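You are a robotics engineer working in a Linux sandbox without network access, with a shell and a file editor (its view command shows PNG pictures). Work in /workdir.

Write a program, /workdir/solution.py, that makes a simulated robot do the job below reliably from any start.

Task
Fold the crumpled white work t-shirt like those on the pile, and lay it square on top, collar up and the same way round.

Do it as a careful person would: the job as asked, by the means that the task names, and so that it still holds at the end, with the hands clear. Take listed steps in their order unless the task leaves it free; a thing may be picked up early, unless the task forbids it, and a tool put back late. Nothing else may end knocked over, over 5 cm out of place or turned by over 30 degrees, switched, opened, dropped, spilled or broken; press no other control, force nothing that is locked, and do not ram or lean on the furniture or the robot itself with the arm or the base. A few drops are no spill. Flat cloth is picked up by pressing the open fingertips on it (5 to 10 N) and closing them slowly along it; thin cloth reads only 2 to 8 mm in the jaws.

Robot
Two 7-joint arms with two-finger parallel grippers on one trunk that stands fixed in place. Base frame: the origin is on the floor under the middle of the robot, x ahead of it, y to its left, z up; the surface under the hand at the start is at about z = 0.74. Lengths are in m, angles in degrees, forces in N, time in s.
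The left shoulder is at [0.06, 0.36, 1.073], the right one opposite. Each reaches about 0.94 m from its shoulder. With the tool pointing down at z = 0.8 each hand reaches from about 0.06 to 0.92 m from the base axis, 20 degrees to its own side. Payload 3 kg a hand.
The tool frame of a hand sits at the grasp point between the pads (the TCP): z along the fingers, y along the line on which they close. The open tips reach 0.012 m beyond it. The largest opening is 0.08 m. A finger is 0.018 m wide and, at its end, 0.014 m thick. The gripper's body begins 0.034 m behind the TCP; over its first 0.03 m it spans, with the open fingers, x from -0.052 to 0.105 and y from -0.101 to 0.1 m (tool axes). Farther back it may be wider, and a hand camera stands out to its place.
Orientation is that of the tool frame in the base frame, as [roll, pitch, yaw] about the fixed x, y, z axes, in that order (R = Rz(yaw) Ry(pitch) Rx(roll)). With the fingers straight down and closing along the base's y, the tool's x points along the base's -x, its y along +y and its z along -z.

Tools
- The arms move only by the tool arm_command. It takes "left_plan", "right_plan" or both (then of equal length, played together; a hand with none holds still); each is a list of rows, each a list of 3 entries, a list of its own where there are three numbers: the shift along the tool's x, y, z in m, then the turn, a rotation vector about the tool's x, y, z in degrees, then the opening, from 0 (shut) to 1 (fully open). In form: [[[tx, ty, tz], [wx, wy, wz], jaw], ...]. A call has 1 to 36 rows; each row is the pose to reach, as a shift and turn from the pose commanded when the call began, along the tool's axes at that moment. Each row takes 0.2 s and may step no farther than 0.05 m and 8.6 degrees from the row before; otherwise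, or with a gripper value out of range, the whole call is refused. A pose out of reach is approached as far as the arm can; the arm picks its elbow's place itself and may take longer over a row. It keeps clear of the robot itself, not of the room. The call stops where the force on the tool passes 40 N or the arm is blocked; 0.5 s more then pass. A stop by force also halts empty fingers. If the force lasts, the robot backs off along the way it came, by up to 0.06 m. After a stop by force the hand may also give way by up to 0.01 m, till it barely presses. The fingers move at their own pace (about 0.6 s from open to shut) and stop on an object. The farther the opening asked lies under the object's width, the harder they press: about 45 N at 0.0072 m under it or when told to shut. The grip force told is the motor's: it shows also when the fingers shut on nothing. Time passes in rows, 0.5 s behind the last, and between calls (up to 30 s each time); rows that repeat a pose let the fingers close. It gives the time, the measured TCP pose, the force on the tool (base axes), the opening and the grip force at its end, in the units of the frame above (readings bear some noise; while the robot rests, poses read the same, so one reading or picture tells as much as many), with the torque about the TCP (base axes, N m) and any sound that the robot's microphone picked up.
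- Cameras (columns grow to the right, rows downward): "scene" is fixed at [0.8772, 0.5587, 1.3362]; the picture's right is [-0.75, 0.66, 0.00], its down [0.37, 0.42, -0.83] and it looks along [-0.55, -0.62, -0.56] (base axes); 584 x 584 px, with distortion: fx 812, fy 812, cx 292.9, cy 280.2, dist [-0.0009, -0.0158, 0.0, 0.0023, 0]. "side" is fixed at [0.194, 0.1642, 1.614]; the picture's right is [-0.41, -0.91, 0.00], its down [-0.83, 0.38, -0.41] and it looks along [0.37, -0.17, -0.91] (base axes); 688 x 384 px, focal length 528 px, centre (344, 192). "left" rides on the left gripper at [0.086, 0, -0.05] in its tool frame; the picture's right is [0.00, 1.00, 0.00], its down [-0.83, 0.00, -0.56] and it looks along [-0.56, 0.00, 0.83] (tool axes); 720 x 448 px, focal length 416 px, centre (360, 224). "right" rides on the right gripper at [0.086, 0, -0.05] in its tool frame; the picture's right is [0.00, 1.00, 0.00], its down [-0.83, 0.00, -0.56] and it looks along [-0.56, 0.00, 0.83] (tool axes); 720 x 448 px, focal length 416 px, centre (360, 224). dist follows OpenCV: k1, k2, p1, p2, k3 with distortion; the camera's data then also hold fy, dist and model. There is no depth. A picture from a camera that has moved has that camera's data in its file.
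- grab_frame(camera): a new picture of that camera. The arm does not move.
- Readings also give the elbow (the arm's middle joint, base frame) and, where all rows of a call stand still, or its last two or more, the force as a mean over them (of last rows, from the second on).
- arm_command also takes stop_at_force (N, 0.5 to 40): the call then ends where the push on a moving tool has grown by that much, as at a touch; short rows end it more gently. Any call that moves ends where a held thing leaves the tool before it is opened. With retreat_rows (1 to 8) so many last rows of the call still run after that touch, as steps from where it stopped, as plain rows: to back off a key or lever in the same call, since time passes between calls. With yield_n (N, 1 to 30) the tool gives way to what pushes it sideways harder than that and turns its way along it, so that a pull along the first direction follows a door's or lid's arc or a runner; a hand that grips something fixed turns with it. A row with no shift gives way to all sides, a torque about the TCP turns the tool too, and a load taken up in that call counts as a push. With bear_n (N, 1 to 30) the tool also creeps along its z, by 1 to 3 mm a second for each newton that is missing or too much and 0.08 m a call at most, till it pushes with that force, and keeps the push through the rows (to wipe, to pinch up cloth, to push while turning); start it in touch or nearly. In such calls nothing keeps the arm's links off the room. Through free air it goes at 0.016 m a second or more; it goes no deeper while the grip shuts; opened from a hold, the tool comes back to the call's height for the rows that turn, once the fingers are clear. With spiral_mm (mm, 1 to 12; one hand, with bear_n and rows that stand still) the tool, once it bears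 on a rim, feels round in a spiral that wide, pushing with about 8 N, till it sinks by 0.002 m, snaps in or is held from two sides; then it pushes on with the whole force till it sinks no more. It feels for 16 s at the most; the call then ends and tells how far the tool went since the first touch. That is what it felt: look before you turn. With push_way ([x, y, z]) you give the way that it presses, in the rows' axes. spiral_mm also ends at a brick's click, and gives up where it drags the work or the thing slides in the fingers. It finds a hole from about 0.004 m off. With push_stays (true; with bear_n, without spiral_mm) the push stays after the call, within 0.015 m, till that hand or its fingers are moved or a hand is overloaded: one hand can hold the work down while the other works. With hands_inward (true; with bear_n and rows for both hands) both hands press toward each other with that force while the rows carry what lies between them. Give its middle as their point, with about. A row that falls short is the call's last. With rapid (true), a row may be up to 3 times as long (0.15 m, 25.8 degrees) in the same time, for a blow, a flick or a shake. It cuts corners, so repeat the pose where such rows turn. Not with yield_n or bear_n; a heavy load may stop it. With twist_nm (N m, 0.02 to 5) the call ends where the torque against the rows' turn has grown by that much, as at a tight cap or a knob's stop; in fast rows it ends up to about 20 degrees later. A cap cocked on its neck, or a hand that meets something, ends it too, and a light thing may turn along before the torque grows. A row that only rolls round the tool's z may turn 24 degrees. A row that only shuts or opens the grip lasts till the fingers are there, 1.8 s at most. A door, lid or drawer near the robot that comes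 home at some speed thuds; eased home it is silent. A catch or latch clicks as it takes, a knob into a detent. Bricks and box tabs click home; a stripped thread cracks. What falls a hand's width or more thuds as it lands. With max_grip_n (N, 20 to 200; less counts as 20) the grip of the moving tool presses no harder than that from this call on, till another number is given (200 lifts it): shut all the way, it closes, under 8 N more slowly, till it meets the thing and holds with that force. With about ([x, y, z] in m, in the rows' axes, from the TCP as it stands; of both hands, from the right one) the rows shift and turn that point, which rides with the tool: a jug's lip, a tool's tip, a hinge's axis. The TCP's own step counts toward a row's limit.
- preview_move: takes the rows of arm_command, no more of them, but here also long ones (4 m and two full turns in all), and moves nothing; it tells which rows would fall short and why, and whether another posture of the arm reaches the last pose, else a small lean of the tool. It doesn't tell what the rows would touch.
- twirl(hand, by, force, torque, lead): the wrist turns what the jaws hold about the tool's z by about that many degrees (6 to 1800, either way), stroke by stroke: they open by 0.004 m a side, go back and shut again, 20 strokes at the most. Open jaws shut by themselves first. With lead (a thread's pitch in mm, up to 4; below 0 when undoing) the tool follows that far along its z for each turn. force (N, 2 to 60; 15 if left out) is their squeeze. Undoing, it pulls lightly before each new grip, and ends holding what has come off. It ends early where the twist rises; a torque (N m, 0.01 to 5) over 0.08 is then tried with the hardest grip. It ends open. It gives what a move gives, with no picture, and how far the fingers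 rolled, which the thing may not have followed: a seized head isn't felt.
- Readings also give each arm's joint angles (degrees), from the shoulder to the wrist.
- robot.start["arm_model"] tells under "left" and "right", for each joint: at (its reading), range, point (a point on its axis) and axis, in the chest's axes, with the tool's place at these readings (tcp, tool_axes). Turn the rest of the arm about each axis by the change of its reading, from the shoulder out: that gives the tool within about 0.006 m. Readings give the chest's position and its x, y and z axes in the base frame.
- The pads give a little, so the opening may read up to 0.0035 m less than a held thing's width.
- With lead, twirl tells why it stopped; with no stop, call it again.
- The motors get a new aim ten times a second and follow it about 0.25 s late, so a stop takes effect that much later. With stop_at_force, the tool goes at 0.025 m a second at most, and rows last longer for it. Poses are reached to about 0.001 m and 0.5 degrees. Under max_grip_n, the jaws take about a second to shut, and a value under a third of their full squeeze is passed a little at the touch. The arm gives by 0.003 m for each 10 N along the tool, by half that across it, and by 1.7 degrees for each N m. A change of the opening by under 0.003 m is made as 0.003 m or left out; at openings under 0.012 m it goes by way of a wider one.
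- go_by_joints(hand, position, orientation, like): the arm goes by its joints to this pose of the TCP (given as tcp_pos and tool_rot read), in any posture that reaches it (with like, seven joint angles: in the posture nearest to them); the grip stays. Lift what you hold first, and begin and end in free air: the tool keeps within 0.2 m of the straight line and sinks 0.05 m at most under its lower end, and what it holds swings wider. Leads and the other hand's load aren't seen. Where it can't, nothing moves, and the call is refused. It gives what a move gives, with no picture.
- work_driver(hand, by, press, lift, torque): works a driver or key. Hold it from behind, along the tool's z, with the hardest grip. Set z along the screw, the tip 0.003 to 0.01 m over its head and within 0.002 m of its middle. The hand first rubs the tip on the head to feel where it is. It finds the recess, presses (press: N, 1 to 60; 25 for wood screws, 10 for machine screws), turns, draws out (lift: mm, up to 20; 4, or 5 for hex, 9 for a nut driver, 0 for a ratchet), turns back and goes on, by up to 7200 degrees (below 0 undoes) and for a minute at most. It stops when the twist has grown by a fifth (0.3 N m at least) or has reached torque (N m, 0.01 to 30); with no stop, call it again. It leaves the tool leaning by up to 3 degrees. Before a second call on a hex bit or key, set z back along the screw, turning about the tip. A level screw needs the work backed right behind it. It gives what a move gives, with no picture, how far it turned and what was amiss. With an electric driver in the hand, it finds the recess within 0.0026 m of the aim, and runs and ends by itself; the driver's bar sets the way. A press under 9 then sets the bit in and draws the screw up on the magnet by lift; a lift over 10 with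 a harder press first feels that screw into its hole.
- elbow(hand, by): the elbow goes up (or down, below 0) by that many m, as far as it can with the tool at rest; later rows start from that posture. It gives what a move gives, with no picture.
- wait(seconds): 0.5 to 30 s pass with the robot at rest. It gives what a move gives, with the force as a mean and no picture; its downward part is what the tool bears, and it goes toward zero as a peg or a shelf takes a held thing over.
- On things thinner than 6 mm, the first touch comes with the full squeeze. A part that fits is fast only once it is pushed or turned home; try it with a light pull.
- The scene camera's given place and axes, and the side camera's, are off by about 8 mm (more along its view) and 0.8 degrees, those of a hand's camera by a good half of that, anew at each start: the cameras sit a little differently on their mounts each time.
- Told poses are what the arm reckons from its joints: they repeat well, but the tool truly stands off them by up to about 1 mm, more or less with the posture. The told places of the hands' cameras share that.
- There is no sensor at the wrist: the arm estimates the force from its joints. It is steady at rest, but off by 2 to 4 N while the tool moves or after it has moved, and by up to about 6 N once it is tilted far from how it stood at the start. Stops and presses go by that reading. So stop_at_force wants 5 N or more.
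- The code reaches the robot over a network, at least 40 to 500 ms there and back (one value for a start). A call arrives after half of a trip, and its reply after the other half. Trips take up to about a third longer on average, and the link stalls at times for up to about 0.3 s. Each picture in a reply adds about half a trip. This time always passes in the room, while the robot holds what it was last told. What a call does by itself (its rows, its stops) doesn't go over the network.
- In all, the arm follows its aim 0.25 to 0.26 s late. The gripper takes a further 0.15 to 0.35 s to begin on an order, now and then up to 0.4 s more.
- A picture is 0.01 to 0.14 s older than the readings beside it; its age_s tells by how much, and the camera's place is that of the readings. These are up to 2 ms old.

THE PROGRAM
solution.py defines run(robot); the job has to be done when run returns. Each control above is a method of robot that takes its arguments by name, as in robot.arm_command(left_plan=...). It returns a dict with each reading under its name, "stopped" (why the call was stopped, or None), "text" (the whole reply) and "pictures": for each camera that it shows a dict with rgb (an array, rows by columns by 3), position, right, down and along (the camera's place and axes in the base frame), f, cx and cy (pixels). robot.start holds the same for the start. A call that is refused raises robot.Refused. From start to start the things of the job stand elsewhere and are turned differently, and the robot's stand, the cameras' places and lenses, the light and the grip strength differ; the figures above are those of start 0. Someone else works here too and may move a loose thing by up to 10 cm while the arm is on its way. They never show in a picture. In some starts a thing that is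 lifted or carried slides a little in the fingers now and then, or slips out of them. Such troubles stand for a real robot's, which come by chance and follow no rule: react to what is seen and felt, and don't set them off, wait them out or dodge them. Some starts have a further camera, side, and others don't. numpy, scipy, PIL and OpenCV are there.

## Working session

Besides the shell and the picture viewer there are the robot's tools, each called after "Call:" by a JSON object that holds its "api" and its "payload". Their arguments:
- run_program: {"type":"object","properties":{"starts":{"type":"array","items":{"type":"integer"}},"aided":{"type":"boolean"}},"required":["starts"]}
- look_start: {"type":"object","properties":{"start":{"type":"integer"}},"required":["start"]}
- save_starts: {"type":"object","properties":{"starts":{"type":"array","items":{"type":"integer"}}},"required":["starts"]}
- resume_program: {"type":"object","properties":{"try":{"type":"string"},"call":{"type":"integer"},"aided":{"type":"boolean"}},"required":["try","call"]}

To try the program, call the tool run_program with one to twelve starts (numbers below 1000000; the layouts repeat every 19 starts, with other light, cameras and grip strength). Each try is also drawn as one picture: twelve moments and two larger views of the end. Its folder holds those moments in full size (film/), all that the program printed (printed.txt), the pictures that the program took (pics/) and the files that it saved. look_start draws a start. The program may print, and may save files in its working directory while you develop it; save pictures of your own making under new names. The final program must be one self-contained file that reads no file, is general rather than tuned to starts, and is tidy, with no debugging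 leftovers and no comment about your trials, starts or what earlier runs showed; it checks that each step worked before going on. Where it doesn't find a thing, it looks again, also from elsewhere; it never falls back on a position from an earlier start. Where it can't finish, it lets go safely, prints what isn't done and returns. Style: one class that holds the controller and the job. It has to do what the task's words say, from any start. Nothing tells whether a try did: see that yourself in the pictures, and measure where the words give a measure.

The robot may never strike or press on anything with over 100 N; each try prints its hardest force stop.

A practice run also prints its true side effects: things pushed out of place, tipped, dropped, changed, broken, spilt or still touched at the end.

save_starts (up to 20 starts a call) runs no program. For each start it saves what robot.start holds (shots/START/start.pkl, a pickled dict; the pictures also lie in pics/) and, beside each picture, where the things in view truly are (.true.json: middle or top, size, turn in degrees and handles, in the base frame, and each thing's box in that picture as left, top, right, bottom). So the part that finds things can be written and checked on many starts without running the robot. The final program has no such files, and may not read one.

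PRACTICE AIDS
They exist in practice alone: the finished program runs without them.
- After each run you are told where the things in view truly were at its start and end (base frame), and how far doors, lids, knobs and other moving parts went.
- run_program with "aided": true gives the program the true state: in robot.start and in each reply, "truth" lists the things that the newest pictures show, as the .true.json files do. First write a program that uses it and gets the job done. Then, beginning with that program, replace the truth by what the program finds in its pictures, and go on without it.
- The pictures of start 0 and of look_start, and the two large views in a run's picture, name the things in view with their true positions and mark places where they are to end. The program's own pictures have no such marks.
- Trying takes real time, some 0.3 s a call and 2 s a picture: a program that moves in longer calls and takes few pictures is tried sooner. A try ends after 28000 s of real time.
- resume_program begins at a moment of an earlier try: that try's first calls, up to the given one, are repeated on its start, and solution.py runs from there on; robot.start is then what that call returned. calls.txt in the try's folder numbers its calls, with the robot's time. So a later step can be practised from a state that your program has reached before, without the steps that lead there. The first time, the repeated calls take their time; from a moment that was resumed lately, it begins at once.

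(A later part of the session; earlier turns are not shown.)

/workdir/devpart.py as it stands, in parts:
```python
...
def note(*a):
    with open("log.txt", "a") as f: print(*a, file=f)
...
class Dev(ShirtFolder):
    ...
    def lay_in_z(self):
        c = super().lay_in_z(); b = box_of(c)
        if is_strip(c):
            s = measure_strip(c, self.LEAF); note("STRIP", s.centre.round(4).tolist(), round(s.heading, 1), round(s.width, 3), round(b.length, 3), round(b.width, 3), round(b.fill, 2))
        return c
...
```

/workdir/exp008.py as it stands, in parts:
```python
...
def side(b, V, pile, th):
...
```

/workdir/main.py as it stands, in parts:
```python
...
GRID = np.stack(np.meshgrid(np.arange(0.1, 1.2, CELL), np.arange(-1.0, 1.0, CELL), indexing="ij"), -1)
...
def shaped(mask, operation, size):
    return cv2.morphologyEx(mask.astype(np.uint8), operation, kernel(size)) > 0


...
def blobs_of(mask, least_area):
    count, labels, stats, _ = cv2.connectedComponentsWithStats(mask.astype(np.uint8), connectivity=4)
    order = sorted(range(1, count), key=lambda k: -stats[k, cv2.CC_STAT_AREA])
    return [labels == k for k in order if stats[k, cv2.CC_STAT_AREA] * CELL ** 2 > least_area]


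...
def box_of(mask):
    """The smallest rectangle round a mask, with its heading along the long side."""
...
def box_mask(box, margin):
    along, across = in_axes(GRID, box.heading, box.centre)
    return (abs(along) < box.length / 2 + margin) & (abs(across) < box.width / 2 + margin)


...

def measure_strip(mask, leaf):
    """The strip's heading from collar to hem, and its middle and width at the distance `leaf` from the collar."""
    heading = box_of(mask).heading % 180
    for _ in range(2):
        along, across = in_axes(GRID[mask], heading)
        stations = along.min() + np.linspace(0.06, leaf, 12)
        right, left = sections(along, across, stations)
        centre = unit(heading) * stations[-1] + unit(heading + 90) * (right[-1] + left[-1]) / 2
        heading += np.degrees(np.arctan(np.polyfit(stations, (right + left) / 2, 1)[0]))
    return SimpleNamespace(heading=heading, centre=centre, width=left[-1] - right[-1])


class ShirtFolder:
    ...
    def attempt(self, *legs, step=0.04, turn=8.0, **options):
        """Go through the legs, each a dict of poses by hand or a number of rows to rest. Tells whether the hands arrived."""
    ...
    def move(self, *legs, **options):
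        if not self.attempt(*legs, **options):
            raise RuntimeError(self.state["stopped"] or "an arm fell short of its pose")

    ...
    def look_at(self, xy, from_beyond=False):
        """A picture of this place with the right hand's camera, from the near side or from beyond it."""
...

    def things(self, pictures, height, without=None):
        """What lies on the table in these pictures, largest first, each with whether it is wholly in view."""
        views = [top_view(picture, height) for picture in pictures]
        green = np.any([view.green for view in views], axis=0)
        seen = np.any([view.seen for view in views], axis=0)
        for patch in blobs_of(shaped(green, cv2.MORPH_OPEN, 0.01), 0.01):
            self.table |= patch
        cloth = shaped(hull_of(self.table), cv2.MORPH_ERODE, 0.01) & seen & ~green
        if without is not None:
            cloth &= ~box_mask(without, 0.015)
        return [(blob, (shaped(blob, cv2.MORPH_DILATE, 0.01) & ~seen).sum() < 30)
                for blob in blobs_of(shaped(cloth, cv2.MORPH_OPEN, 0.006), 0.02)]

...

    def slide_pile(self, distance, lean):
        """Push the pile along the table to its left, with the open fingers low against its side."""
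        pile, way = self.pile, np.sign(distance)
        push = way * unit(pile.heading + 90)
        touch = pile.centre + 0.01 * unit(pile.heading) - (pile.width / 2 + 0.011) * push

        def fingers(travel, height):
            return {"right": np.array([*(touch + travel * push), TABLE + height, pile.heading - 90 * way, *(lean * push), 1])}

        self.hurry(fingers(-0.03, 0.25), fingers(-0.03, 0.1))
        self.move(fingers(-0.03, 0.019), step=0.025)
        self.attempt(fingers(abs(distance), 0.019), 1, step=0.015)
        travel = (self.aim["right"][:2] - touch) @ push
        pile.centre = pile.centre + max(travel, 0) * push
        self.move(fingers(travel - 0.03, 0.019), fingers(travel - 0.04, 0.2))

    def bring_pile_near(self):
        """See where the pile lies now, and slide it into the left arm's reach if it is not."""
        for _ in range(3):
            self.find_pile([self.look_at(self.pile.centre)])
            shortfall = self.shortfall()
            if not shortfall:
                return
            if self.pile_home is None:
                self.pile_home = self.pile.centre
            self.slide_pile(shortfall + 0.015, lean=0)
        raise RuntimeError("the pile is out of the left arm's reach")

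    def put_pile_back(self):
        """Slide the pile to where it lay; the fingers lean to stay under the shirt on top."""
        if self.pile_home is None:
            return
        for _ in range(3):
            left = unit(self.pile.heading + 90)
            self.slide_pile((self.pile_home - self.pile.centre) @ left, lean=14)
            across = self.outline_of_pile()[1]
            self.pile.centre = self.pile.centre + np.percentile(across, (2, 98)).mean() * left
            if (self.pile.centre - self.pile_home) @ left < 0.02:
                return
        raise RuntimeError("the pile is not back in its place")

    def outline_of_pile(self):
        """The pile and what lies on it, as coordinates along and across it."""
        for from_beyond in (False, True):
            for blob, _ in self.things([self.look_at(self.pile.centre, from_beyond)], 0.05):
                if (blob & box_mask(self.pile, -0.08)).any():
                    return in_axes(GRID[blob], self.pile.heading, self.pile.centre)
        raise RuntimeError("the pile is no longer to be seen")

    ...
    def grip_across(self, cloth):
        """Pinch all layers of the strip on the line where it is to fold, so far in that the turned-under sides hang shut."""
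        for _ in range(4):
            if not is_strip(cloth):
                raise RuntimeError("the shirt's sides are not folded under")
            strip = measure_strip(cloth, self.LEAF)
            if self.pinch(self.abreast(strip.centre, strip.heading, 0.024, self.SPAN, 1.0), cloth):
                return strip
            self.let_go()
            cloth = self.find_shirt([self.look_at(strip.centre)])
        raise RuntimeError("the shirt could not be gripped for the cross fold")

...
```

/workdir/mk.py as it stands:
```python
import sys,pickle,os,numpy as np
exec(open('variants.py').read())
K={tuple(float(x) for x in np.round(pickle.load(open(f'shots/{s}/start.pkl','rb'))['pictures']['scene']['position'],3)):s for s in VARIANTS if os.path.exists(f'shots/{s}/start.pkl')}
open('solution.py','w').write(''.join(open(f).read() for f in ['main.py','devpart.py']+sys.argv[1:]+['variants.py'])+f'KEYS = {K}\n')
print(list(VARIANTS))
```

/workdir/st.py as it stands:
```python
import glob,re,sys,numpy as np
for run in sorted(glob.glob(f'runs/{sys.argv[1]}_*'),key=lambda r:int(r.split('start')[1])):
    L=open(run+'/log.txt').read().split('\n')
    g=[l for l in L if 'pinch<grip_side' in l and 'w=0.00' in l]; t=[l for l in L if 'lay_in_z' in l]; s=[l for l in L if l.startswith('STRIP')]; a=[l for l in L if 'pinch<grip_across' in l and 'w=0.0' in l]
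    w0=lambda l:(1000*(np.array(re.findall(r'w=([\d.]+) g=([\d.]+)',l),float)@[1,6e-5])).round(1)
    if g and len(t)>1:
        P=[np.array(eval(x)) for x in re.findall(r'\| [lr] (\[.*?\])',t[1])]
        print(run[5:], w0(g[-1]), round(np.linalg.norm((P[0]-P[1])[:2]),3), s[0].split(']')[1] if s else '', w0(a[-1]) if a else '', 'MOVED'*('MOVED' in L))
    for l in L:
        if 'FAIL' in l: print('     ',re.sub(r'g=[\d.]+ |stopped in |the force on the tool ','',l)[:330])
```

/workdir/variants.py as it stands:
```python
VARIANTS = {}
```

```bash
cd /workdir && sed -n 262,385p main.py
```

```text
    return SimpleNamespace(heading=heading, centre=centre, width=left[-1] - right[-1])


class ShirtFolder:
    PINCH_FORCE = 7         # N with which the open fingertips press on the cloth
    PINCH_REACH = 0.878     # farthest pinch from a shoulder, seen from above
    HEM_GRIP = 0.129        # from the hem's right corner to the right fold line
    SHOULDER_GRIP = 0.048   # from the collar's right tip to the right fold line
    SHOULDER_DEPTH = 0.005  # a deeper pinch would take cloth that lies under the shoulder
    STRIP_HEADING = 12
    STRIP_WIDTH = 0.264     # under the pile's width: the side folds open a little while the strip hangs
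    LEAF = 0.365            # from the collar to the cross fold
    SPAN = 0.115            # between the hands on the cross fold
    SPLAY_AT_PINCH = 24
    SPLAY_IN_AIR = 16
    DRAG = 0.03
    SIDE = 0.005
    SETTLE = 14             # rows until hanging cloth has stopped swinging

    def __init__(self, robot):
        self.robot = robot
        self.state = robot.start
        self.offset = np.zeros(6)
        self.table = np.zeros(GRID.shape[:2], bool)
        self.pile = None
        self.pile_home = None
        self.aim = {}
        for hand in HANDS:
            self.aim[hand] = np.array([0, 0, 0, 0, 0, 0, min(1.0, self.state[hand + "_grip_width"] / 0.08)])
            self.read_pose(hand)

    # Controller

    def read_pose(self, hand):
        """Bring the pose that rows are counted from in line with the readings."""
        aim = self.aim[hand]
        aim[:3] = self.state[hand + "_tcp_pos"]
        measured = Rot.from_euler("xyz", self.state[hand + "_tool_rot"], degrees=True)
        if np.degrees((measured.inv() * rotation(aim)).magnitude()) > 1.5:
            aim[3:6] = pose_of(aim[:3], measured, aim[3])[3:6]

    def attempt(self, *legs, step=0.04, turn=8.0, **options):
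        """Go through the legs, each a dict of poses by hand or a number of rows to rest. Tells whether the hands arrived."""
        hands = [hand for hand in HANDS if any(isinstance(leg, dict) and hand in leg for leg in legs)]
        rows = [np.array([self.aim[hand] for hand in hands])]
        for leg in legs:
            start = rows[-1]
            if isinstance(leg, int):
                rows += [start] * leg
                continue
            change = np.nan_to_num(np.array([leg.get(hand, jaw_at(KEEP)) for hand in hands]) - start)
            need = np.maximum(np.linalg.norm(change[:, :3], axis=1) / step,
                              (abs(change[:, 3]) + np.linalg.norm(change[:, 4:6], axis=1)) / turn)
            count = max(1, int(np.ceil(need.max() - 1e-6)))
            rows += [start + change * k / count for k in range(1, count + 1)]
        for first in range(1, len(rows), 36):
            part = np.array(rows[first:first + 36])
            plans = {}
            for k, hand in enumerate(hands):
                back = rotation(self.aim[hand]).inv()
                plans[hand + "_plan"] = [[back.apply(row[:3] - self.aim[hand][:3]).tolist(),
                                          (back * rotation(row)).as_rotvec(degrees=True).tolist(),
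                                          float(np.clip(row[6], 0, 1))] for row in part[:, k]]
            self.state = self.robot.arm_command(**plans, **options)
            for k, hand in enumerate(hands):
                self.aim[hand] = part[-1, k].copy()
                self.read_pose(hand)
            missed = max(np.linalg.norm(self.aim[hand][:3] - part[-1, k, :3]) for k, hand in enumerate(hands))
            if self.state["stopped"] or (missed > 0.015 and "bear_n" not in options):
                return False
        return True

    def move(self, *legs, **options):
        if not self.attempt(*legs, **options):
            raise RuntimeError(self.state["stopped"] or "an arm fell short of its pose")

    def hurry(self, *legs):
        self.move(*legs, step=0.12, turn=24, rapid=True)

    def carry(self, *legs, **options):
        self.move(*legs, **options)
        if not self.holding():
            raise RuntimeError("the shirt slipped out of the fingers")

    def raised(self, height, hands=HANDS):
        return {hand: np.r_[self.aim[hand][:2], self.aim[hand][2] + height, [KEEP] * 4] for hand in hands}

    def holding(self, hands=HANDS, least=0.0012):
        return all(self.state[hand + "_grip_width"] > least for hand in hands)

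    def pinch(self, poses, cloth):
        """Press the open fingertips on the cloth and shut them. Tells False if the cloth has gone or the jaws are empty."""
        def above(height):
            return {hand: pose + [0, 0, height, 0, 0, 0, 0] for hand, pose in poses.items()}

        self.hurry(above(0.13))
        if self.has_moved(cloth, poses) or not self.attempt(above(0.06), poses, step=0.035):
            return False
        shutting = [{hand: jaw_at(part * pose[6]) for hand, pose in poses.items()} for part in (1, 0.75, 0.5, 0.25, 0)]
        if not self.attempt(4, *shutting, 1, bear_n=self.PINCH_FORCE):
            self.attempt(shutting[-1], 2, bear_n=self.PINCH_FORCE)
        return self.holding(poses)

    def let_go(self, hands=HANDS, ahead=0.0):
        """Open the fingers and lift them off, at last also moving them ahead."""
        clear = {hand: pose + [ahead, 0, 0, 0, 0, 0, 0] for hand, pose in self.raised(0.09, hands).items()}
        opened = {hand: jaw_at(max(0.4, self.aim[hand][6])) for hand in hands}
        self.attempt(opened, self.raised(0.03, hands), clear, step=0.03)

    def withdraw(self):
        """Set down whatever is held, and take the left arm aside in the posture that it began with."""
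        shut = [hand for hand in HANDS if self.aim[hand][6] == 0]
        if shut:
            drop = max(0, min(self.aim[hand][2] for hand in shut) - TABLE - 0.12)
            self.attempt(self.raised(-drop, shut), step=0.03)
            self.let_go(shut)
        self.attempt(self.raised(max(0, TABLE + 0.3 - min(self.aim[hand][2] for hand in HANDS))))
        self.attempt({"left": ASIDE})
        with suppress(self.robot.Refused):
            self.state = self.robot.go_by_joints(hand="left", position=ASIDE[:3].tolist(),
                                                 orientation=rotation(ASIDE).as_euler("xyz", degrees=True).tolist(),
                                                 like=list(self.robot.start["left_joint angles"]))
            self.read_pose("left")
```

```bash
cd /workdir && python st.py 027; COLS=4 RES=0.0012 python fin2.py 027 'look_at<outline' 0; ls runs/027_start228 runs/027_start228/film runs/027_start228/pics | head -80; cat fin.py
```

```text
027_start228 [4.8 5.8] 0.631  100.3 0.262 0.695 0.278 0.87 [9.4 7.6] 
027_start229 [5.3 5.9] 0.632  102.6 0.259 0.696 0.274 0.91 [11.   8.1] 
027_start230 [4.5 6.5] 0.631  100.4 0.271 0.688 0.285 0.92 [9.5 8.3] 
027_start231 [4.5 5.5] 0.634  102.6 0.254 0.696 0.27 0.91 [7.6 8.3] 
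      [112.3] slide_pile<put_pile_back FAIL row 7 (right hand): passed its limit  | l [0.6199, 0.6001, 1.1405] F=[-2.0, -0.8, -0.8] w=0.08 q=[-16, 9, -8, 97, 1, 74, -84] | r [0.4665, -0.2729, 0.7615] F=[-1.3, -1.0, 3.5] w=0.0798 q=[20, 22, -8, 146, -38, 18, -44]
027_start232 [4.1 5.9] 0.632  99.8 0.267 0.691 0.278 0.9 [10.1  7.3] 
      [112.9] slide_pile<put_pile_back FAIL row 7 (right hand): passed its limit  | l [0.6214, 0.5987, 1.1408] F=[2.5, -0.1, 0.3] w=0.0794 q=[-24, 9, 1, 97, 0, 74, -83] | r [0.4689, -0.2649, 0.7596] F=[0.8, -0.4, -0.9] w=0.0801 q=[24, 23, -10, 146, -33, 18, -46]
027_start233 [4.8 7.1] 0.619  100.8 0.244 0.684 0.278 0.86 [7.7 7.9] 
      [116.3] slide_pile<put_pile_back FAIL row 7 (right hand): passed its limit  | l [0.6203, 0.6003, 1.1404] F=[-0.2, -0.3, -1.9] w=0.08 q=[-14, 9, -10, 97, 1, 74, -84] | r [0.4659, -0.2667, 0.7596] F=[0.1, -0.4, 0.1] w=0.08 q=[8, 22, 3, 145, -47, 20, -37]
027_start234 [4.8 7.4] 0.632  100.0 0.25 0.69 0.263 0.91 [8.1 9.1] 
027_start235 [6.7 6.7] 0.631  101.3 0.257 0.685 0.274 0.89 [9.2 8.3] 
027_start237 [5.9 6.4] 0.63  102.0 0.262 0.697 0.277 0.89 [8.9 8.5] 
027_start238 [5.6 6.7] 0.632  102.8 0.259 0.688 0.266 0.93 [7.6 8.9] 
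027_start240 [4.4 7.6] 0.602  100.7 0.257 0.686 0.266 0.9 [8.4 8.2] 
027_start244 [5.8 6.4] 0.631  100.2 0.265 0.692 0.28 0.92 [9.9 8.6] 
runs/027_start228:
calls.txt
film
film.png
log.txt
pics
printed.txt
solution.py

runs/027_start228/film:
00_0s.png
01_8s.png
02_15s.png
03_24s.png
04_30s.png
05_40s.png
06_52s.png
07_58s.png
08_70s.png
09_77s.png
10_83s.png
11_83s.png

runs/027_start228/pics:
000_left.json
000_left.png
000_right.json
000_right.png
000_scene.json
000_scene.png
000_side.json
000_side.png
002_right.json
002_right.png
004_right.json
004_right.png
007_right.json
007_right.png
009_right.json
009_right.png
010_left.json
010_left.png
024_right.json
024_right.png
027_right.json
027_right.png
029_left.json
029_left.png
030_right.json
030_right.png
045_right.json
045_right.png
import sys,glob,re,numpy as np,cv2,tools
from cal import pic,remount,to_pixels
PILES=np.array(eval([l for l in open('exp012.py') if l.startswith('PILES')][0].split('=')[1]))
def info(run):
    L=open(run+'/log.txt').read(); m=np.array(eval(re.search(r'OFFSET (.*)',L)[1])); V=re.search(r'VARIANT \d+ (.*)',L)[1]
    tags=re.findall(r"pic \d+ \('([^']*)', '(\w+)'",L)
    ids=sorted(int(p.split('/')[-1][:3]) for p in glob.glob(run+'/pics/*.png') if '/000_' not in p)
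    return m,V,[(t,c,i) for (t,c),i in zip(tags,ids)],L
def get(run,tag,k=-1,cam='right'):
    m,V,S,L=info(run); s=[i for t,c,i in S if tag in t and c==cam]
    return remount(pic(run,s[k]),m*(cam=='right')) if s and -len(s)<=k<len(s) else None
def warp(p,P,z):
    U,V=to_pixels(p,np.dstack([P,np.full(P.shape[:2],z)])); im=cv2.remap(np.ascontiguousarray(p['rgb'][...,::-1]),U.astype(np.float32),V.astype(np.float32),cv2.INTER_CUBIC)
    return np.clip(im*(215/np.percentile(im,90)),0,255).astype(np.uint8)
def short(V): return re.sub(r"['{} ]|LAY_|left|right","",V).replace(':','=')
def label(im,run,V):
    t=run.split('start')[1]+' '+short(V)
    for k in range(0,len(t),44): cv2.putText(im,t[k:k+44],(3,12+k//44*12),0,0.38,(0,0,255),1)
if __name__=='__main__':
  mode,rn=sys.argv[1:3]; ims=[]
  runs=[f'runs/{rn}_start{s}' for s in sys.argv[3:]] or sorted(glob.glob(f'runs/{rn}_*'),key=lambda r:int(r.split('start')[1]))
  for run in runs:
    m,V,S,L=info(run); n=int(run.split('start')[1])%19
    if mode=='f':
        p=get(run,'look_at<do_job') or get(run,'look_at<check'); res=0.00115
        if p is None: continue
        a,b=np.meshgrid(np.arange(0.235,-0.225,-res),np.arange(0.19,-0.19,-res),indexing='ij'); im=warp(p,PILES[n]+np.dstack([a,b]),0.79)
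        cv2.rectangle(im,(int((0.19-0.14)/res),int((0.235-0.18)/res)),(int((0.19+0.14)/res),int((0.235+0.183)/res)),(0,255,255),1); label(im,run,V); ims.append(im)
    if mode=='s':
      for k,s in enumerate(re.findall(r'STRIP (\[.*?\]) (\S+)',L)[:int(__import__('os').environ.get('N',1))]):
        p=get(run,'look_at<measure_strip',k) or get(run,'look_at<lay_in_z',k); c=np.array(eval(s[0])); h=np.radians(float(s[1])); res=0.0016; u=np.array([np.cos(h),np.sin(h)]); v=np.array([u[1],-u[0]])
        a,b=np.meshgrid(np.arange(-0.42,0.36,res),np.arange(0.19,-0.19,-res),indexing='ij'); im=warp(p,c+a[...,None]*u+b[...,None]*v,0.748)
        for d in(-0.13,0.13): cv2.line(im,(int((0.19+d)/res),0),(int((0.19+d)/res),999),(0,255,255),1)
        label(im,run,V); ims.append(im)
  cv2.imwrite('v/o.jpg',tools.tile(ims,4 if mode=='f' else 6),[1,88])
```

View /workdir/v/o.jpg

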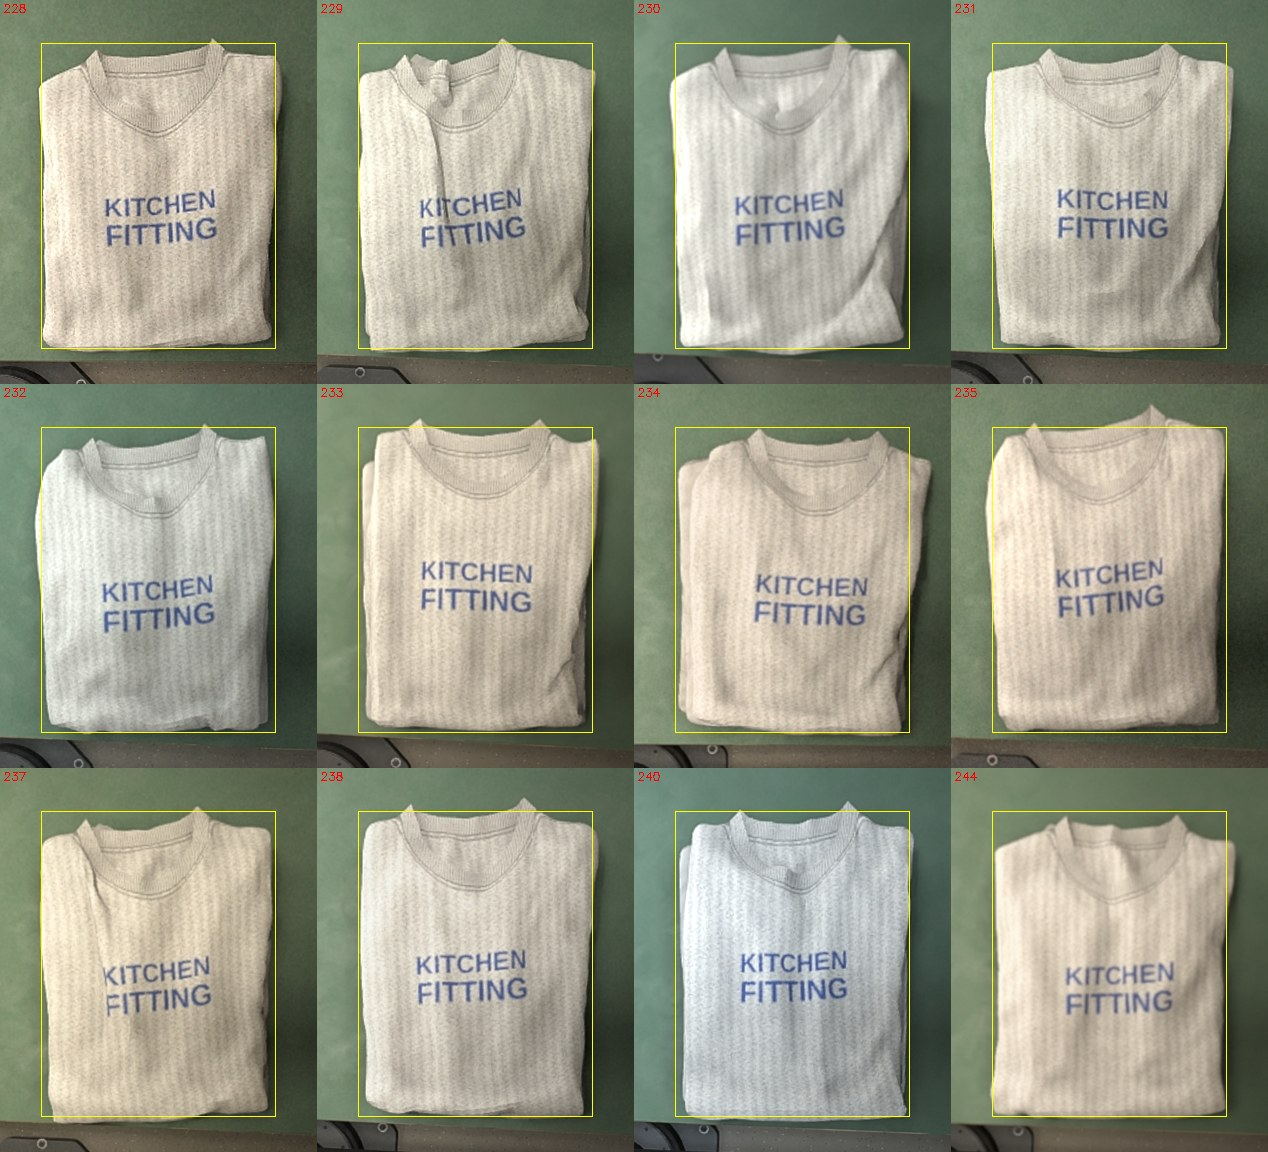

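```bash
cd /workdir && sed -n 385,402p main.py; cat runs/027_start231/log.txt | tail -22 | cut -c1-330; cat runs/027_start231/calls.txt | tail -20 | cut -c1-200
```

```text
    # Looking

    def picture(self, camera="right"):
        picture = self.robot.grab_frame(camera=camera)["pictures"][camera]
        return remounted(picture, self.offset * (camera == "right"))

    def look_at(self, xy, from_beyond=False):
        """A picture of this place with the right hand's camera, from the near side or from beyond it."""
        if from_beyond:
            place, height, yaw, turned = within("right", xy + [0.06, -0.04], 0.69), 0.42, 180, -1
        else:
            place, height, yaw, turned = within("right", xy - [0.05, 0], 0.5), 0.6, 0, 1
        ahead = xy - place + [0.06 * turned, 0]
        lean = np.degrees(np.arctan(ahead / (height + 0.07))) * [1, 0.7] - [31 * turned, 0]
        self.hurry({"right": pose_at("right", place, height, yaw, 1, lean), "left": ASIDE})
        return self.picture()

[102.2] let_go<lay_on_pile   | l [0.3283, -0.3217, 0.9017] F=[-1.7, 1.1, 0.8] w=0.0322 g=0.1 q=[45, 39, 25, 102, -15, 21, -12] | r [0.3342, -0.4397, 0.9011] F=[-0.7, -0.9, -3.2] w=0.0319 g=0.1 q=[21, -19, -48, 160, 2, 57, -113]
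[104.2] lay_on_pile<fold   | l [0.4499, -0.0494, 1.0394] F=[0.6, -0.1, 0.2] w=0.0322 g=0.1 q=[17, 6, 30, 117, -3, 58, -41] | r [0.4494, -0.4297, 1.0408] F=[-0.1, -1.1, 1.0] w=0.0319 g=0.1 q=[12, -26, -21, 148, -11, 57, -61]
[106.0] look_at<outline_of_pile   | l [0.6198, 0.6009, 1.1406] F=[0.1, 0.8, 0.3] w=0.08 g=0.1 q=[-16, 9, -8, 97, 2, 74, -84] | r [0.4101, -0.3778, 1.3404] F=[2.1, -0.7, 0.7] w=0.0798 g=0.0 q=[4, -17, -4, 94, -2, 124, -1]
   pic 11 ('look_at<outline_of_pile', 'right', np.float64(106.0))
   AT [0.4606, -0.3784] 2.7
OUTLINE [-0.188  0.183 -0.149  0.151  0.18   0.138]
[108.3] slide_pile<put_pile_back   | l [0.62, 0.6001, 1.1401] F=[-1.0, 1.4, 0.0] w=0.08 g=0.0 q=[-16, 9, -8, 97, 1, 74, -84] | r [0.463, -0.1997, 0.8393] F=[0.8, -1.3, -1.5] w=0.0798 g=0.1 q=[23, 10, 0, 146, -25, 32, -47]
[110.5] slide_pile<put_pile_back   | l [0.6198, 0.6001, 1.1403] F=[-1.2, -0.4, 0.4] w=0.08 g=0.1 q=[-16, 9, -8, 97, 1, 74, -84] | r [0.462, -0.1989, 0.759] F=[-0.6, -0.2, 0.2] w=0.0798 g=0.0 q=[25, 24, -3, 142, -33, 22, -38]
[112.3] slide_pile<put_pile_back FAIL stopped in row 7 (right hand): the force on the tool passed its limit  | l [0.6199, 0.6001, 1.1405] F=[-2.0, -0.8, -0.8] w=0.08 g=0.1 q=[-16, 9, -8, 97, 1, 74, -84] | r [0.4665, -0.2729, 0.7615] F=[-1.3, -1.0, 3.5] w=0.0798 g=0.1 q=[20, 22, -8, 146, -38, 18, -44]
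[114.1] slide_pile<put_pile_back   | l [0.62, 0.6002, 1.1402] F=[-0.5, 0.7, -0.5] w=0.08 g=0.1 q=[-16, 9, -8, 97, 1, 74, -84] | r [0.462, -0.2328, 0.94] F=[0.9, -1.5, 0.1] w=0.0798 g=0.1 q=[20, -7, 2, 148, -18, 45, -58]
[115.8] look_at<outline_of_pile   | l [0.6203, 0.5993, 1.1399] F=[-0.5, 1.0, -0.6] w=0.08 g=0.1 q=[-16, 9, -8, 97, 1, 74, -84] | r [0.4113, -0.4238, 1.3386] F=[-0.6, -2.2, 0.0] w=0.0798 g=0.0 q=[-1, -16, -5, 94, -4, 124, -8]
   pic 12 ('look_at<outline_of_pile', 'right', np.float64(115.8))
   AT [0.4627, -0.4221] 2.7
OUTLINE [-0.186  0.186 -0.151  0.148  0.18   0.138]
[118.1] slide_pile<put_pile_back   | l [0.6203, 0.5993, 1.1399] F=[-0.2, 1.2, 0.6] w=0.08 g=0.0 q=[-16, 9, -8, 97, 1, 74, -84] | r [0.4661, -0.2437, 0.8414] F=[1.1, 0.0, 4.6] w=0.0798 g=0.1 q=[19, 8, -1, 148, -28, 30, -50]
[119.5] slide_pile<put_pile_back   | l [0.6199, 0.5992, 1.1401] F=[-1.5, 1.2, 1.1] w=0.08 g=0.1 q=[-16, 9, -8, 97, 1, 74, -84] | r [0.4652, -0.2446, 0.7591] F=[2.4, -1.4, 1.8] w=0.0798 g=0.0 q=[21, 23, -5, 145, -38, 19, -40]
[123.1] slide_pile<put_pile_back   | l [0.6201, 0.5991, 1.1401] F=[0.5, 0.8, -0.4] w=0.08 g=0.1 q=[-16, 9, -8, 97, 1, 74, -84] | r [0.4741, -0.4442, 0.7583] F=[2.2, 1.2, 2.2] w=0.0798 g=0.1 q=[3, 24, -16, 147, -47, 9, -58]
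[124.9] slide_pile<put_pile_back   | l [0.6207, 0.599, 1.1397] F=[-1.1, -0.1, -0.6] w=0.08 g=0.0 q=[-16, 9, -8, 97, 1, 74, -84] | r [0.4702, -0.4044, 0.9393] F=[2.2, -2.7, -0.2] w=0.0798 g=0.0 q=[5, -11, -8, 153, -25, 38, -76]
[126.7] look_at<outline_of_pile   | l [0.6201, 0.5997, 1.1397] F=[1.0, 0.9, 0.0] w=0.08 g=0.0 q=[-16, 9, -8, 97, 1, 74, -84] | r [0.42, -0.5943, 1.34] F=[-0.8, -1.4, 0.1] w=0.0798 g=0.1 q=[-13, -5, -13, 82, -12, 122, -31]
   pic 13 ('look_at<outline_of_pile', 'right', np.float64(126.7))
   AT [0.4709, -0.5934] 2.7
OUTLINE [-0.186  0.186 -0.151  0.15   0.18   0.138]
33 85.8 s arm_command
34 93.5 s arm_command
35 94.5 s arm_command
36 99.5 s arm_command
37 102.2 s arm_command
38 104.2 s arm_command
39 106.0 s arm_command
40 106.1 s grab_frame
41 108.3 s arm_command
42 110.5 s arm_command
43 112.3 s arm_command
44 114.1 s arm_command
45 115.8 s arm_command
46 115.9 s grab_frame
47 118.1 s arm_command
48 119.5 s arm_command
49 123.1 s arm_command
50 124.9 s arm_command
51 126.7 s arm_command
52 126.7 s grab_frame
```

```bash
cd /workdir && python corr.py 022 027 2>&1 | tail -36
```

```text
022_start10   strip w 0.229 L 0.699 print 0.162 +0.007  +4.0 wsh 0.222 hem -0.005 pinch 0.0080 0.0084 | final print -0.019 +0.008  +2.5 tip 0.184 R -0.136 L 0.136 x 0.41
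022_start100  strip w 0.263 L 0.689 print 0.150 -0.010  +4.0 wsh 0.265 hem -0.012 pinch 0.0094 0.0078 | final print -0.028 -0.008  +2.2 tip 0.190 R -0.150 L 0.136 x 0.47
022_start119  strip w 0.269 L 0.685 print 0.156 +0.003  +4.8 wsh 0.268 hem -0.008 pinch 0.0090 0.0087 | final print -0.017 -0.007  +5.8 tip 0.204 R -0.148 L 0.139 x 0.46
022_start12   strip w 0.238 L 0.656 print 0.180 -0.005  +4.2 wsh 0.228 hem +0.004 pinch 0.0077 0.0078 | final print +0.012 -0.004  +1.2 tip 0.195 R -0.146 L 0.136 x 0.41
022_start14   strip w 0.233 L 0.694 print 0.164 -0.005  +4.5 wsh 0.224 hem -0.003 pinch 0.0087 0.0086 | final print -0.012 +0.004  +4.8 tip 0.190 R -0.133 L 0.143 x 0.52
022_start16   strip w 0.253 L 0.691 print 0.153 -0.009  +1.2 wsh 0.267 hem -0.012 pinch 0.0086 0.0096 | final print -0.024 -0.014  -4.0 tip 0.187 R -0.160 L 0.136 x 0.41
022_start18   strip w 0.237 L 0.696 print 0.159 -0.003  +3.8 wsh 0.248 hem -0.003 pinch 0.0076 0.0076 | final print -0.023 +0.007  +2.8 tip 0.185 R -0.155 L 0.137 x 0.41
022_start28   strip w 0.260 L 0.725 print 0.151 -0.002  +7.0 wsh 0.251 hem -0.008 pinch 0.0074 0.0086 | final print -0.032 +0.004  +6.5 tip 0.183 R -0.138 L 0.138 x 0.56
022_start5    strip w 0.261 L 0.677 print 0.171 -0.008  +2.8 wsh 0.259 hem -0.003 pinch 0.0081 0.0089 | final print -0.009 -0.014  -3.2 tip 0.196 R -0.160 L 0.136 x 0.46
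022_start8    strip w 0.255 L 0.700 print 0.152 +0.003  +3.0 wsh 0.256 hem -0.007 pinch 0.0094 0.0076 | final print -0.028 +0.003  +3.2 tip 0.189 R -0.156 L 0.138 x 0.56
022_start9    strip w 0.250 L 0.700 print 0.154 -0.003  +1.5 wsh 0.259 hem -0.001 pinch 0.0076 0.0088 | final print -0.023 -0.006  -1.8 tip 0.183 R -0.151 L 0.137 x 0.56
027_start228  strip w 0.262 L 0.695 print 0.149 -0.009  +5.0 wsh 0.273 hem -0.004 pinch 0.0094 0.0076 | final print -0.029 -0.006  +3.8 tip 0.188 R -0.147 L 0.143 x 0.47
027_start229  strip w 0.259 L 0.696 print 0.154 -0.011  +3.0 wsh 0.266 hem -0.008 pinch 0.0110 0.0081 | final print -0.029 +0.002  +6.2 tip 0.187 R -0.141 L 0.141 x 0.57
027_start230  strip w 0.271 L 0.688 print 0.151 -0.011  +3.0 wsh 0.273 hem -0.009 pinch 0.0095 0.0083 | final print -0.028 +0.004  +3.8 tip 0.192 R -0.141 L 0.147 x 0.51
027_start231  strip w 0.254 L 0.696 print 0.158 -0.009  +4.8 wsh 0.259 hem -0.007 pinch 0.0076 0.0083 | final print -0.023 -0.004  -1.2 tip 0.182 R -0.148 L 0.149 x 0.46
027_start232  strip w 0.267 L 0.691 print 0.151 -0.009  +4.2 wsh 0.264 hem -0.012 pinch 0.0101 0.0073 | final print -0.030 -0.000  +4.8 tip 0.185 R -0.135 L 0.142 x 0.46
027_start233  strip w 0.244 L 0.684 print 0.164 -0.003  -0.8 wsh 0.237 hem +0.000 pinch 0.0077 0.0079 | final print -0.010 -0.002  -2.5 tip 0.193 R -0.147 L 0.137 x 0.46
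027_start234  strip w 0.250 L 0.690 print 0.153 -0.021  +4.8 wsh 0.249 hem -0.009 pinch 0.0081 0.0091 | final print -0.027 -0.021  -2.2 tip 0.180 R -0.165 L 0.137 x 0.42
027_start235  strip w 0.257 L 0.685 print 0.163 -0.010  +5.0 wsh 0.260 hem -0.015 pinch 0.0092 0.0083 | final print -0.013 +0.000  +6.2 tip 0.210 R -0.136 L 0.146 x 0.56
027_start237  strip w 0.262 L 0.697 print 0.151 -0.016  +2.5 wsh 0.268 hem -0.008 pinch 0.0089 0.0085 | final print -0.028 -0.004  +5.0 tip 0.189 R -0.136 L 0.141 x 0.56
027_start238  strip w 0.259 L 0.688 print 0.162 -0.000  +4.5 wsh 0.261 hem -0.003 pinch 0.0076 0.0089 | final print -0.018 +0.004  +2.8 tip 0.199 R -0.147 L 0.135 x 0.41
027_start240  strip w 0.257 L 0.686 print 0.165 -0.004  +2.8 wsh 0.245 hem -0.013 pinch 0.0084 0.0082 | final print -0.016 -0.002  +1.8 tip 0.193 R -0.143 L 0.136 x 0.41
027_start244  strip w 0.265 L 0.692 print 0.151 -0.018  +2.2 wsh 0.271 hem -0.008 pinch 0.0099 0.0086 | final print -0.033 -0.014  +1.2 tip 0.177 R -0.151 L 0.138 x 0.42
[[-0.49 -0.76  0.95  0.3  -0.09 -0.61  0.51 -0.44  0.01 -0.27]
 [-0.28  0.3   0.08  0.6   0.23 -0.32  0.11 -0.03 -0.47  0.29]
 [ 0.23  0.3  -0.25  0.15  0.56  0.12 -0.29  0.45 -0.39  0.48]
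 [ 0.15 -0.49  0.45  0.28  0.08  0.02 -0.11  0.02 -0.    0.11]
 [-0.02  0.2   0.01  0.17  0.28 -0.19 -0.15  0.23 -0.29  0.39]
 [ 0.24  0.13 -0.23 -0.29  0.26  0.28 -0.26  0.32 -0.2   0.43]]
[0.2546, 0.6913, 0.1575, -0.0067, 3.5543, 0.2552, -0.0066, 0.0087, 0.0083, -0.0213, -0.0031, 2.1522, 0.1896, -0.1466, 0.1394, 0.4769] [0.0112, 0.0116, 0.0075, 0.0065, 1.569, 0.015, 0.0045, 0.001, 0.0005, 0.0099, 0.0073, 3.1681, 0.0074, 0.0087, 0.0038, 0.0591]
```

```bash
cd /workdir && cat exp023.py | head -50; grep -h "slide_pile" runs/02[2-6]_*/log.txt | grep FAIL | sed 's/| l .*| r/| r/' | cut -c1-260; grep -h -B1 "slide_pile.*FAIL" runs/022_*/log.txt | sed 's/| l .*| r/| r/' | cut -c1-220 | head -30
```

```text
def run(robot):
    d = Dev(robot); d.offset = np.array([-0.00017, 0.00095, 0.00109, 0.00271, 0.00787, 0.00312])
    d.pile = SimpleNamespace(centre=np.array([0.419, -0.494]), heading=0, length=0.362, width=0.282)
    note("OFFSET", d.offset.tolist()); note("VARIANT 10", dict(REST=REST))
    d.table = (GRID[..., 0] > 0.23) & (GRID[..., 0] < 0.95) & (abs(GRID[..., 1]) < 0.7)
    heading, top, width = 12, 0.55, d.STRIP_WIDTH
    for h, y in zip(HANDS, (heading - 180, heading + 90)): d.aim[h][3] = y; d.aim[h][4:6] = 0; d.aim[h][6] = 0; d.read_pose(h)
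    away, along = unit(heading), unit(heading + 90)
    origin = d.aim["right"][:2] - (2 * width - top) * away; span = (d.aim["left"] - d.aim["right"])[:2] @ along
    def line(out, height, span, skew=0, sag=0.015, lean=0):
        shoulder, hem = 0.012 * skew, -0.045 * skew
        return {"right": pose_at("right", origin + (out + shoulder) * away, height + shoulder, heading + 90, lean=lean * away),
                "left": pose_at("left", origin + span * along + (out + hem) * away, height + sag + hem, heading - 180, lean=lean * away)}
    d.carry(line(2 * width - top, top, span), REST)
    d.carry(line(width, width, span, skew=1), line(width, width - 0.005, span, skew=1),
                   line(0.16, 0.11, span, sag=0.005, lean=12), line(0.1, 0.05, span, sag=0.005, lean=12),
                   line(0, 0.028, span, sag=0, lean=12), step=0.03)
    d.let_go()
    d.measure_strip(origin + span / 2 * along + width / 2 * away)
REST = 13
[107.5] slide_pile<put_pile_back FAIL stopped in row 3 (right hand): the force on the tool passed its limit  | r [0.3206, -0.3807, 0.9646] F=[-1.6, -4.9, 1.7] w=0.0751 g=0.7 q=[42, -77, -63, 171, -52, 76, -62]
[113.5] slide_pile<put_pile_back FAIL stopped in row 3 (right hand): the force on the tool passed its limit  | r [0.326, -0.3723, 0.9636] F=[0.6, -2.2, -1.5] w=0.075 g=0.5 q=[45, -76, -63, 170, -54, 76, -60]
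[108.6] slide_pile<put_pile_back FAIL stopped in row 3 (right hand): the force on the tool passed its limit  | r [0.3225, -0.3778, 0.9658] F=[-3.9, -2.7, 0.0] w=0.0745 g=0.9 q=[42, -75, -62, 170, -51, 75, -62]
[112.0] slide_pile<put_pile_back FAIL stopped in row 3 (right hand): the force on the tool passed its limit  | r [0.324, -0.3801, 0.9688] F=[-1.3, -2.5, -0.7] w=0.0752 g=1.3 q=[40, -72, -60, 170, -49, 73, -63]
[105.6] let_go<extra   | r [0.2635, -0.4675, 0.9513] F=[0.9, 0.1, 1.0] w=0.0637 g=0.1 q=[9, -64, -61, 171, -33, 72, -101]
[107.5] slide_pile<put_pile_back FAIL stopped in row 3 (right hand): the force on the tool passed its limit  | r [0.3206, -0.3807, 0.9646] F=[-1.6, -4.9, 1.7] w=0.0751 g=0.7 q=[42, -77, -63, 171, -52, 76, -62]
--
[111.5] let_go<extra   | r [0.2656, -0.4649, 0.9475] F=[-0.5, -0.9, -1.2] w=0.064 g=0.1 q=[9, -62, -61, 171, -32, 70, -103]
[113.5] slide_pile<put_pile_back FAIL stopped in row 3 (right hand): the force on the tool passed its limit  | r [0.326, -0.3723, 0.9636] F=[0.6, -2.2, -1.5] w=0.075 g=0.5 q=[45, -76, -63, 170, -54, 76, -60]
--
[106.7] let_go<extra   | r [0.2653, -0.4665, 0.9528] F=[0.2, 1.6, 1.2] w=0.0644 g=0.0 q=[9, -64, -61, 171, -32, 72, -101]
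[108.6] slide_pile<put_pile_back FAIL stopped in row 3 (right hand): the force on the tool passed its limit  | r [0.3225, -0.3778, 0.9658] F=[-3.9, -2.7, 0.0] w=0.0745 g=0.9 q=[42, -75, -62, 170, -51, 75, -62]
--
[110.2] let_go<extra   | r [0.2646, -0.4673, 0.9568] F=[1.0, 0.4, 0.7] w=0.064 g=0.1 q=[9, -66, -61, 171, -33, 73, -99]
[112.0] slide_pile<put_pile_back FAIL stopped in row 3 (right hand): the force on the tool passed its limit  | r [0.324, -0.3801, 0.9688] F=[-1.3, -2.5, -0.7] w=0.0752 g=1.3 q=[40, -72, -60, 170, -49, 73, -63]
```

```bash
cd /workdir && grep -H -B1 "FAIL" runs/0*/log.txt | grep -v "pinch\|let_go\|^--" | grep -i "slide\|push\|back" | sed 's/| l .*| r/| r/; s/runs.//; s/.log.txt//; s/the force on the tool passed its limit//' | cut -c1-230 | head -50; grep OFFSET runs/027_start231/log.txt; grep PILE runs/027_start231/log.txt
```

```text
018_start11-[104.7] slide_pile<put_pile_back   | r [0.418, -0.2278, 0.7618] F=[0.5, 1.4, 0.7] w=0.0795 g=0.1 q=[6, 24, 20, 144, -57, 44, -15]
018_start11:[106.6] slide_pile<put_pile_back FAIL stopped in row 6 (right hand):   | r [0.4208, -0.2846, 0.7649] F=[1.3, 0.4, -0.4] w=0.0795 g=0.1 q=[1, 21, 16, 147, -61, 40, -18]
018_start13-[107.2] slide_pile<put_pile_back   | r [0.465, -0.1927, 0.7619] F=[0.8, 0.8, 1.3] w=0.0797 g=0.2 q=[13, 28, 15, 134, -50, 46, -21]
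018_start13:[109.5] slide_pile<put_pile_back FAIL stopped in row 8 (right hand):   | r [0.4681, -0.2732, 0.765] F=[2.2, 0.1, -1.5] w=0.0797 g=0.1 q=[8, 24, 10, 140, -56, 41, -24]
018_start3-[101.3] slide_pile<put_pile_back   | r [0.4636, -0.2106, 0.7598] F=[-2.2, 1.6, 2.2] w=0.0799 g=0.1 q=[26, 26, 0, 136, -45, 40, -25]
018_start3:[103.7] slide_pile<put_pile_back FAIL stopped in row 9 (right hand):   | r [0.4678, -0.3011, 0.7677] F=[-2.0, 1.6, 0.0] w=0.0799 g=0.1 q=[20, 22, -6, 142, -52, 35, -29]
018_start4-[98.3] slide_pile<put_pile_back   | r [0.4659, -0.1917, 0.7617] F=[-0.4, 1.1, 3.5] w=0.0801 g=0.1 q=[28, 27, 0, 134, -43, 42, -25]
018_start4:[100.5] slide_pile<put_pile_back FAIL stopped in row 8 (right hand):   | r [0.4715, -0.2802, 0.7673] F=[0.0, 1.4, 3.2] w=0.0801 g=0.0 q=[22, 23, -5, 141, -49, 36, -29]
018_start5-[99.7] slide_pile<put_pile_back   | r [0.4674, -0.2125, 0.7622] F=[-0.8, -2.9, 1.3] w=0.08 g=0.1 q=[4, 28, 21, 135, -56, 47, -19]
018_start5:[101.5] slide_pile<put_pile_back FAIL stopped in row 6 (right hand):   | r [0.469, -0.2608, 0.7638] F=[1.6, -2.0, 0.6] w=0.08 g=0.1 q=[0, 26, 19, 138, -59, 44, -21]
018_start7-[106.5] slide_pile<put_pile_back   | r [0.5638, -0.1069, 0.7615] F=[-0.5, 0.3, 1.2] w=0.0798 g=0.0 q=[14, 43, 21, 107, -48, 60, -26]
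018_start7:[109.2] slide_pile<put_pile_back FAIL stopped in row 11 (right hand):  | r [0.5701, -0.2229, 0.7688] F=[0.0, 0.8, 0.5] w=0.0798 g=0.1 q=[5, 35, 17, 118, -52, 52, -31]
022_start10:[107.5] slide_pile<put_pile_back FAIL stopped in row 3 (right hand):   | r [0.3206, -0.3807, 0.9646] F=[-1.6, -4.9, 1.7] w=0.0751 g=0.7 q=[42, -77, -63, 171, -52, 76, -62]
022_start12:[113.5] slide_pile<put_pile_back FAIL stopped in row 3 (right hand):   | r [0.326, -0.3723, 0.9636] F=[0.6, -2.2, -1.5] w=0.075 g=0.5 q=[45, -76, -63, 170, -54, 76, -60]
022_start16:[108.6] slide_pile<put_pile_back FAIL stopped in row 3 (right hand):   | r [0.3225, -0.3778, 0.9658] F=[-3.9, -2.7, 0.0] w=0.0745 g=0.9 q=[42, -75, -62, 170, -51, 75, -62]
022_start18:[112.0] slide_pile<put_pile_back FAIL stopped in row 3 (right hand):   | r [0.324, -0.3801, 0.9688] F=[-1.3, -2.5, -0.7] w=0.0752 g=1.3 q=[40, -72, -60, 170, -49, 73, -63]
027_start231-[110.5] slide_pile<put_pile_back   | r [0.462, -0.1989, 0.759] F=[-0.6, -0.2, 0.2] w=0.0798 g=0.0 q=[25, 24, -3, 142, -33, 22, -38]
027_start231:[112.3] slide_pile<put_pile_back FAIL stopped in row 7 (right hand):   | r [0.4665, -0.2729, 0.7615] F=[-1.3, -1.0, 3.5] w=0.0798 g=0.1 q=[20, 22, -8, 146, -38, 18, -44]
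027_start232-[111.0] slide_pile<put_pile_back   | r [0.4648, -0.1996, 0.7594] F=[0.0, -0.6, 1.5] w=0.0801 g=0.0 q=[29, 24, -6, 142, -30, 22, -41]
027_start232:[112.9] slide_pile<put_pile_back FAIL stopped in row 7 (right hand):   | r [0.4689, -0.2649, 0.7596] F=[0.8, -0.4, -0.9] w=0.0801 g=0.0 q=[24, 23, -10, 146, -33, 18, -46]
027_start233-[114.3] slide_pile<put_pile_back   | r [0.4617, -0.1915, 0.7582] F=[0.4, -0.1, -1.8] w=0.08 g=0.0 q=[14, 25, 8, 141, -43, 25, -32]
027_start233:[116.3] slide_pile<put_pile_back FAIL stopped in row 7 (right hand):   | r [0.4659, -0.2667, 0.7596] F=[0.1, -0.4, 0.1] w=0.08 g=0.0 q=[8, 22, 3, 145, -47, 20, -37]
OFFSET [-0.00094, -0.0005, 0.00133, -0.00218, -0.00111, -0.00024]
PILE [0.467, -0.593] 0.0 0.362 0.286
PILE [0.4665, -0.5936] 0.6 0.362 0.281
PILE [0.4606, -0.3784] 2.7 0.361 0.276
```

```bash
cd /workdir && cp main.py dev/main_027.py && python - <<'E'
s=open('main.py').read()
s=s.replace('''    def slide_pile(self, distance, lean):
        """Push the pile along the table to its left, with the open fingers low against its side."""''','''    def slide_pile(self, distance):
        """Push the pile along the table to its left, with the open fingers upright against its side."""''')
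s=s.replace("pile.heading - 90 * way, *(lean * push), 1])}","pile.heading - 90 * way, 0, 0, 1])}")
s=s.replace('''        self.move(fingers(-0.03, 0.019), step=0.025)
        self.attempt(fingers(abs(distance), 0.019), 1, step=0.015)''','''        self.move(fingers(-0.03, self.PUSH_HEIGHT), step=0.025)
        self.attempt(fingers(abs(distance), self.PUSH_HEIGHT), 1, step=0.015)''')
s=s.replace("self.move(fingers(travel - 0.03, 0.019), fingers(travel - 0.04, 0.2))","self.move(fingers(travel - 0.03, self.PUSH_HEIGHT), fingers(travel - 0.04, 0.2))")
s=s.replace("self.slide_pile(shortfall + 0.015, lean=0)","self.slide_pile(shortfall + 0.015)")
s=s.replace("@ left, lean=14)","@ left)")
s=s.replace('"""Slide the pile to where it lay; the fingers lean to stay under the shirt on top."""','"""Slide the pile to where it lay."""')
s=s.replace("    SETTLE = 14 ","    PUSH_HEIGHT = 0.026     # the fingers meet the pile's side, and the hand stays over the shirt on top\n    SETTLE = 14 ")
s=s.replace('''                if (blob & box_mask(self.pile, -0.08)).any():
''','''                blob = next(iter(blobs_of(shaped(blob, cv2.MORPH_OPEN, 0.024), 0.02)), ~blob & blob)
                if (blob & box_mask(self.pile, -0.08)).any():
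''') if 0 else s
s=s.replace('''            for blob, _ in self.things([self.look_at(self.pile.centre, from_beyond)], 0.05):
''','''            for blob, _ in self.things([self.look_at(self.pile.centre, from_beyond)], 0.05, thinnest=0.024):
''')
s=s.replace("def things(self, pictures, height, without=None):","def things(self, pictures, height, without=None, thinnest=0.006):")
s=s.replace("for blob in blobs_of(shaped(cloth, cv2.MORPH_OPEN, 0.006), 0.02)]","for blob in blobs_of(shaped(cloth, cv2.MORPH_OPEN, thinnest), 0.02)]")
s=s.replace('''def measure_strip(mask, leaf):
    """The strip's heading from collar to hem, and its middle and width at the distance `leaf` from the collar."""
    heading = box_of(mask).heading % 180
''','''def measure_strip(mask):
    """The strip's heading from collar to hem, and its middle and width on the cross fold, a little beyond half way."""
    box = box_of(mask)
    heading, leaf = box.heading % 180, np.clip(0.523 * box.length, 0.352, 0.364)
''')
s=s.replace("measure_strip(cloth, self.LEAF)","measure_strip(cloth)").replace("    LEAF = 0.365            # from the collar to the cross fold\n","")
open('main.py','w').write(s)
d=open('devpart.py').read().replace("measure_strip(c, self.LEAF)","measure_strip(c)"); open('devpart.py','w').write(d)
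E
cat > exp028.py <<'E'
def run(robot):
    d = Dev(robot); d.offset = np.array([-0.00094, -0.0005, 0.00133, -0.00218, -0.00111, -0.00024])
    d.pile = SimpleNamespace(centre=np.array([0.4606, -0.3784]), heading=2.7, length=0.361, width=0.276)
    d.pile_home = np.array([0.4665, -0.5936])
    note("OFFSET", d.offset.tolist()); note("VARIANT 3", {})
    d.table = (GRID[..., 0] > 0.28) & (GRID[..., 0] < 0.95) & (abs(GRID[..., 1]) < 0.8)
    d.outline_of_pile()
    d.put_pile_back()
    for k in range(2):
        d.slide_pile(0.2); d.slide_pile(-0.2); d.outline_of_pile()
E
python mk.py exp028.py
```

```text
[]
```

Call:
{"api": "resume_program", "payload": {"try": "027_start231", "call": 39}}

```text
start 231: the program crashed; ended at 134 s after 20 calls; force stops 3, the hardest at 40 N; side effects: shirt pile was pushed out of place; picture: runs/028_start231/film.png
truly, at the start (base frame, m): white work t-shirt middle [0.567, -0.074, 0.752], its own corners (two of the hem, then the upper outer ends) [[0.334, 0.163, 0.742], [0.31, -0.261, 0.742], [0.669, -0.391, 0.757], [0.717, 0.173, 0.741]], the middle of its top edge [0.719, -0.096, 0.745], 55% lying open; folded white t-shirt middle [0.469, -0.594, 0.769], turned -89.0 degrees; folded white t-shirt middle [0.486, -0.589, 0.749], turned -91.0 degrees
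truly, at the end (base frame, m): white work t-shirt middle [0.454, -0.479, 0.793], its own corners (two of the hem, then the upper outer ends) [[0.584, -0.407, 0.782], [0.563, -0.496, 0.793], [0.573, -0.455, 0.786], [0.553, -0.428, 0.792]], the middle of its top edge [0.63, -0.467, 0.781], 29% lying open
Traceback (most recent call last):
  File "solution.py", line 734, in run
    d.put_pile_back()
    ~~~~~~~~~~~~~~~^^
  File "solution.py", line 572, in put_pile_back
    raise RuntimeError("the pile is not back in its place")
RuntimeError: the pile is not back in its place
```

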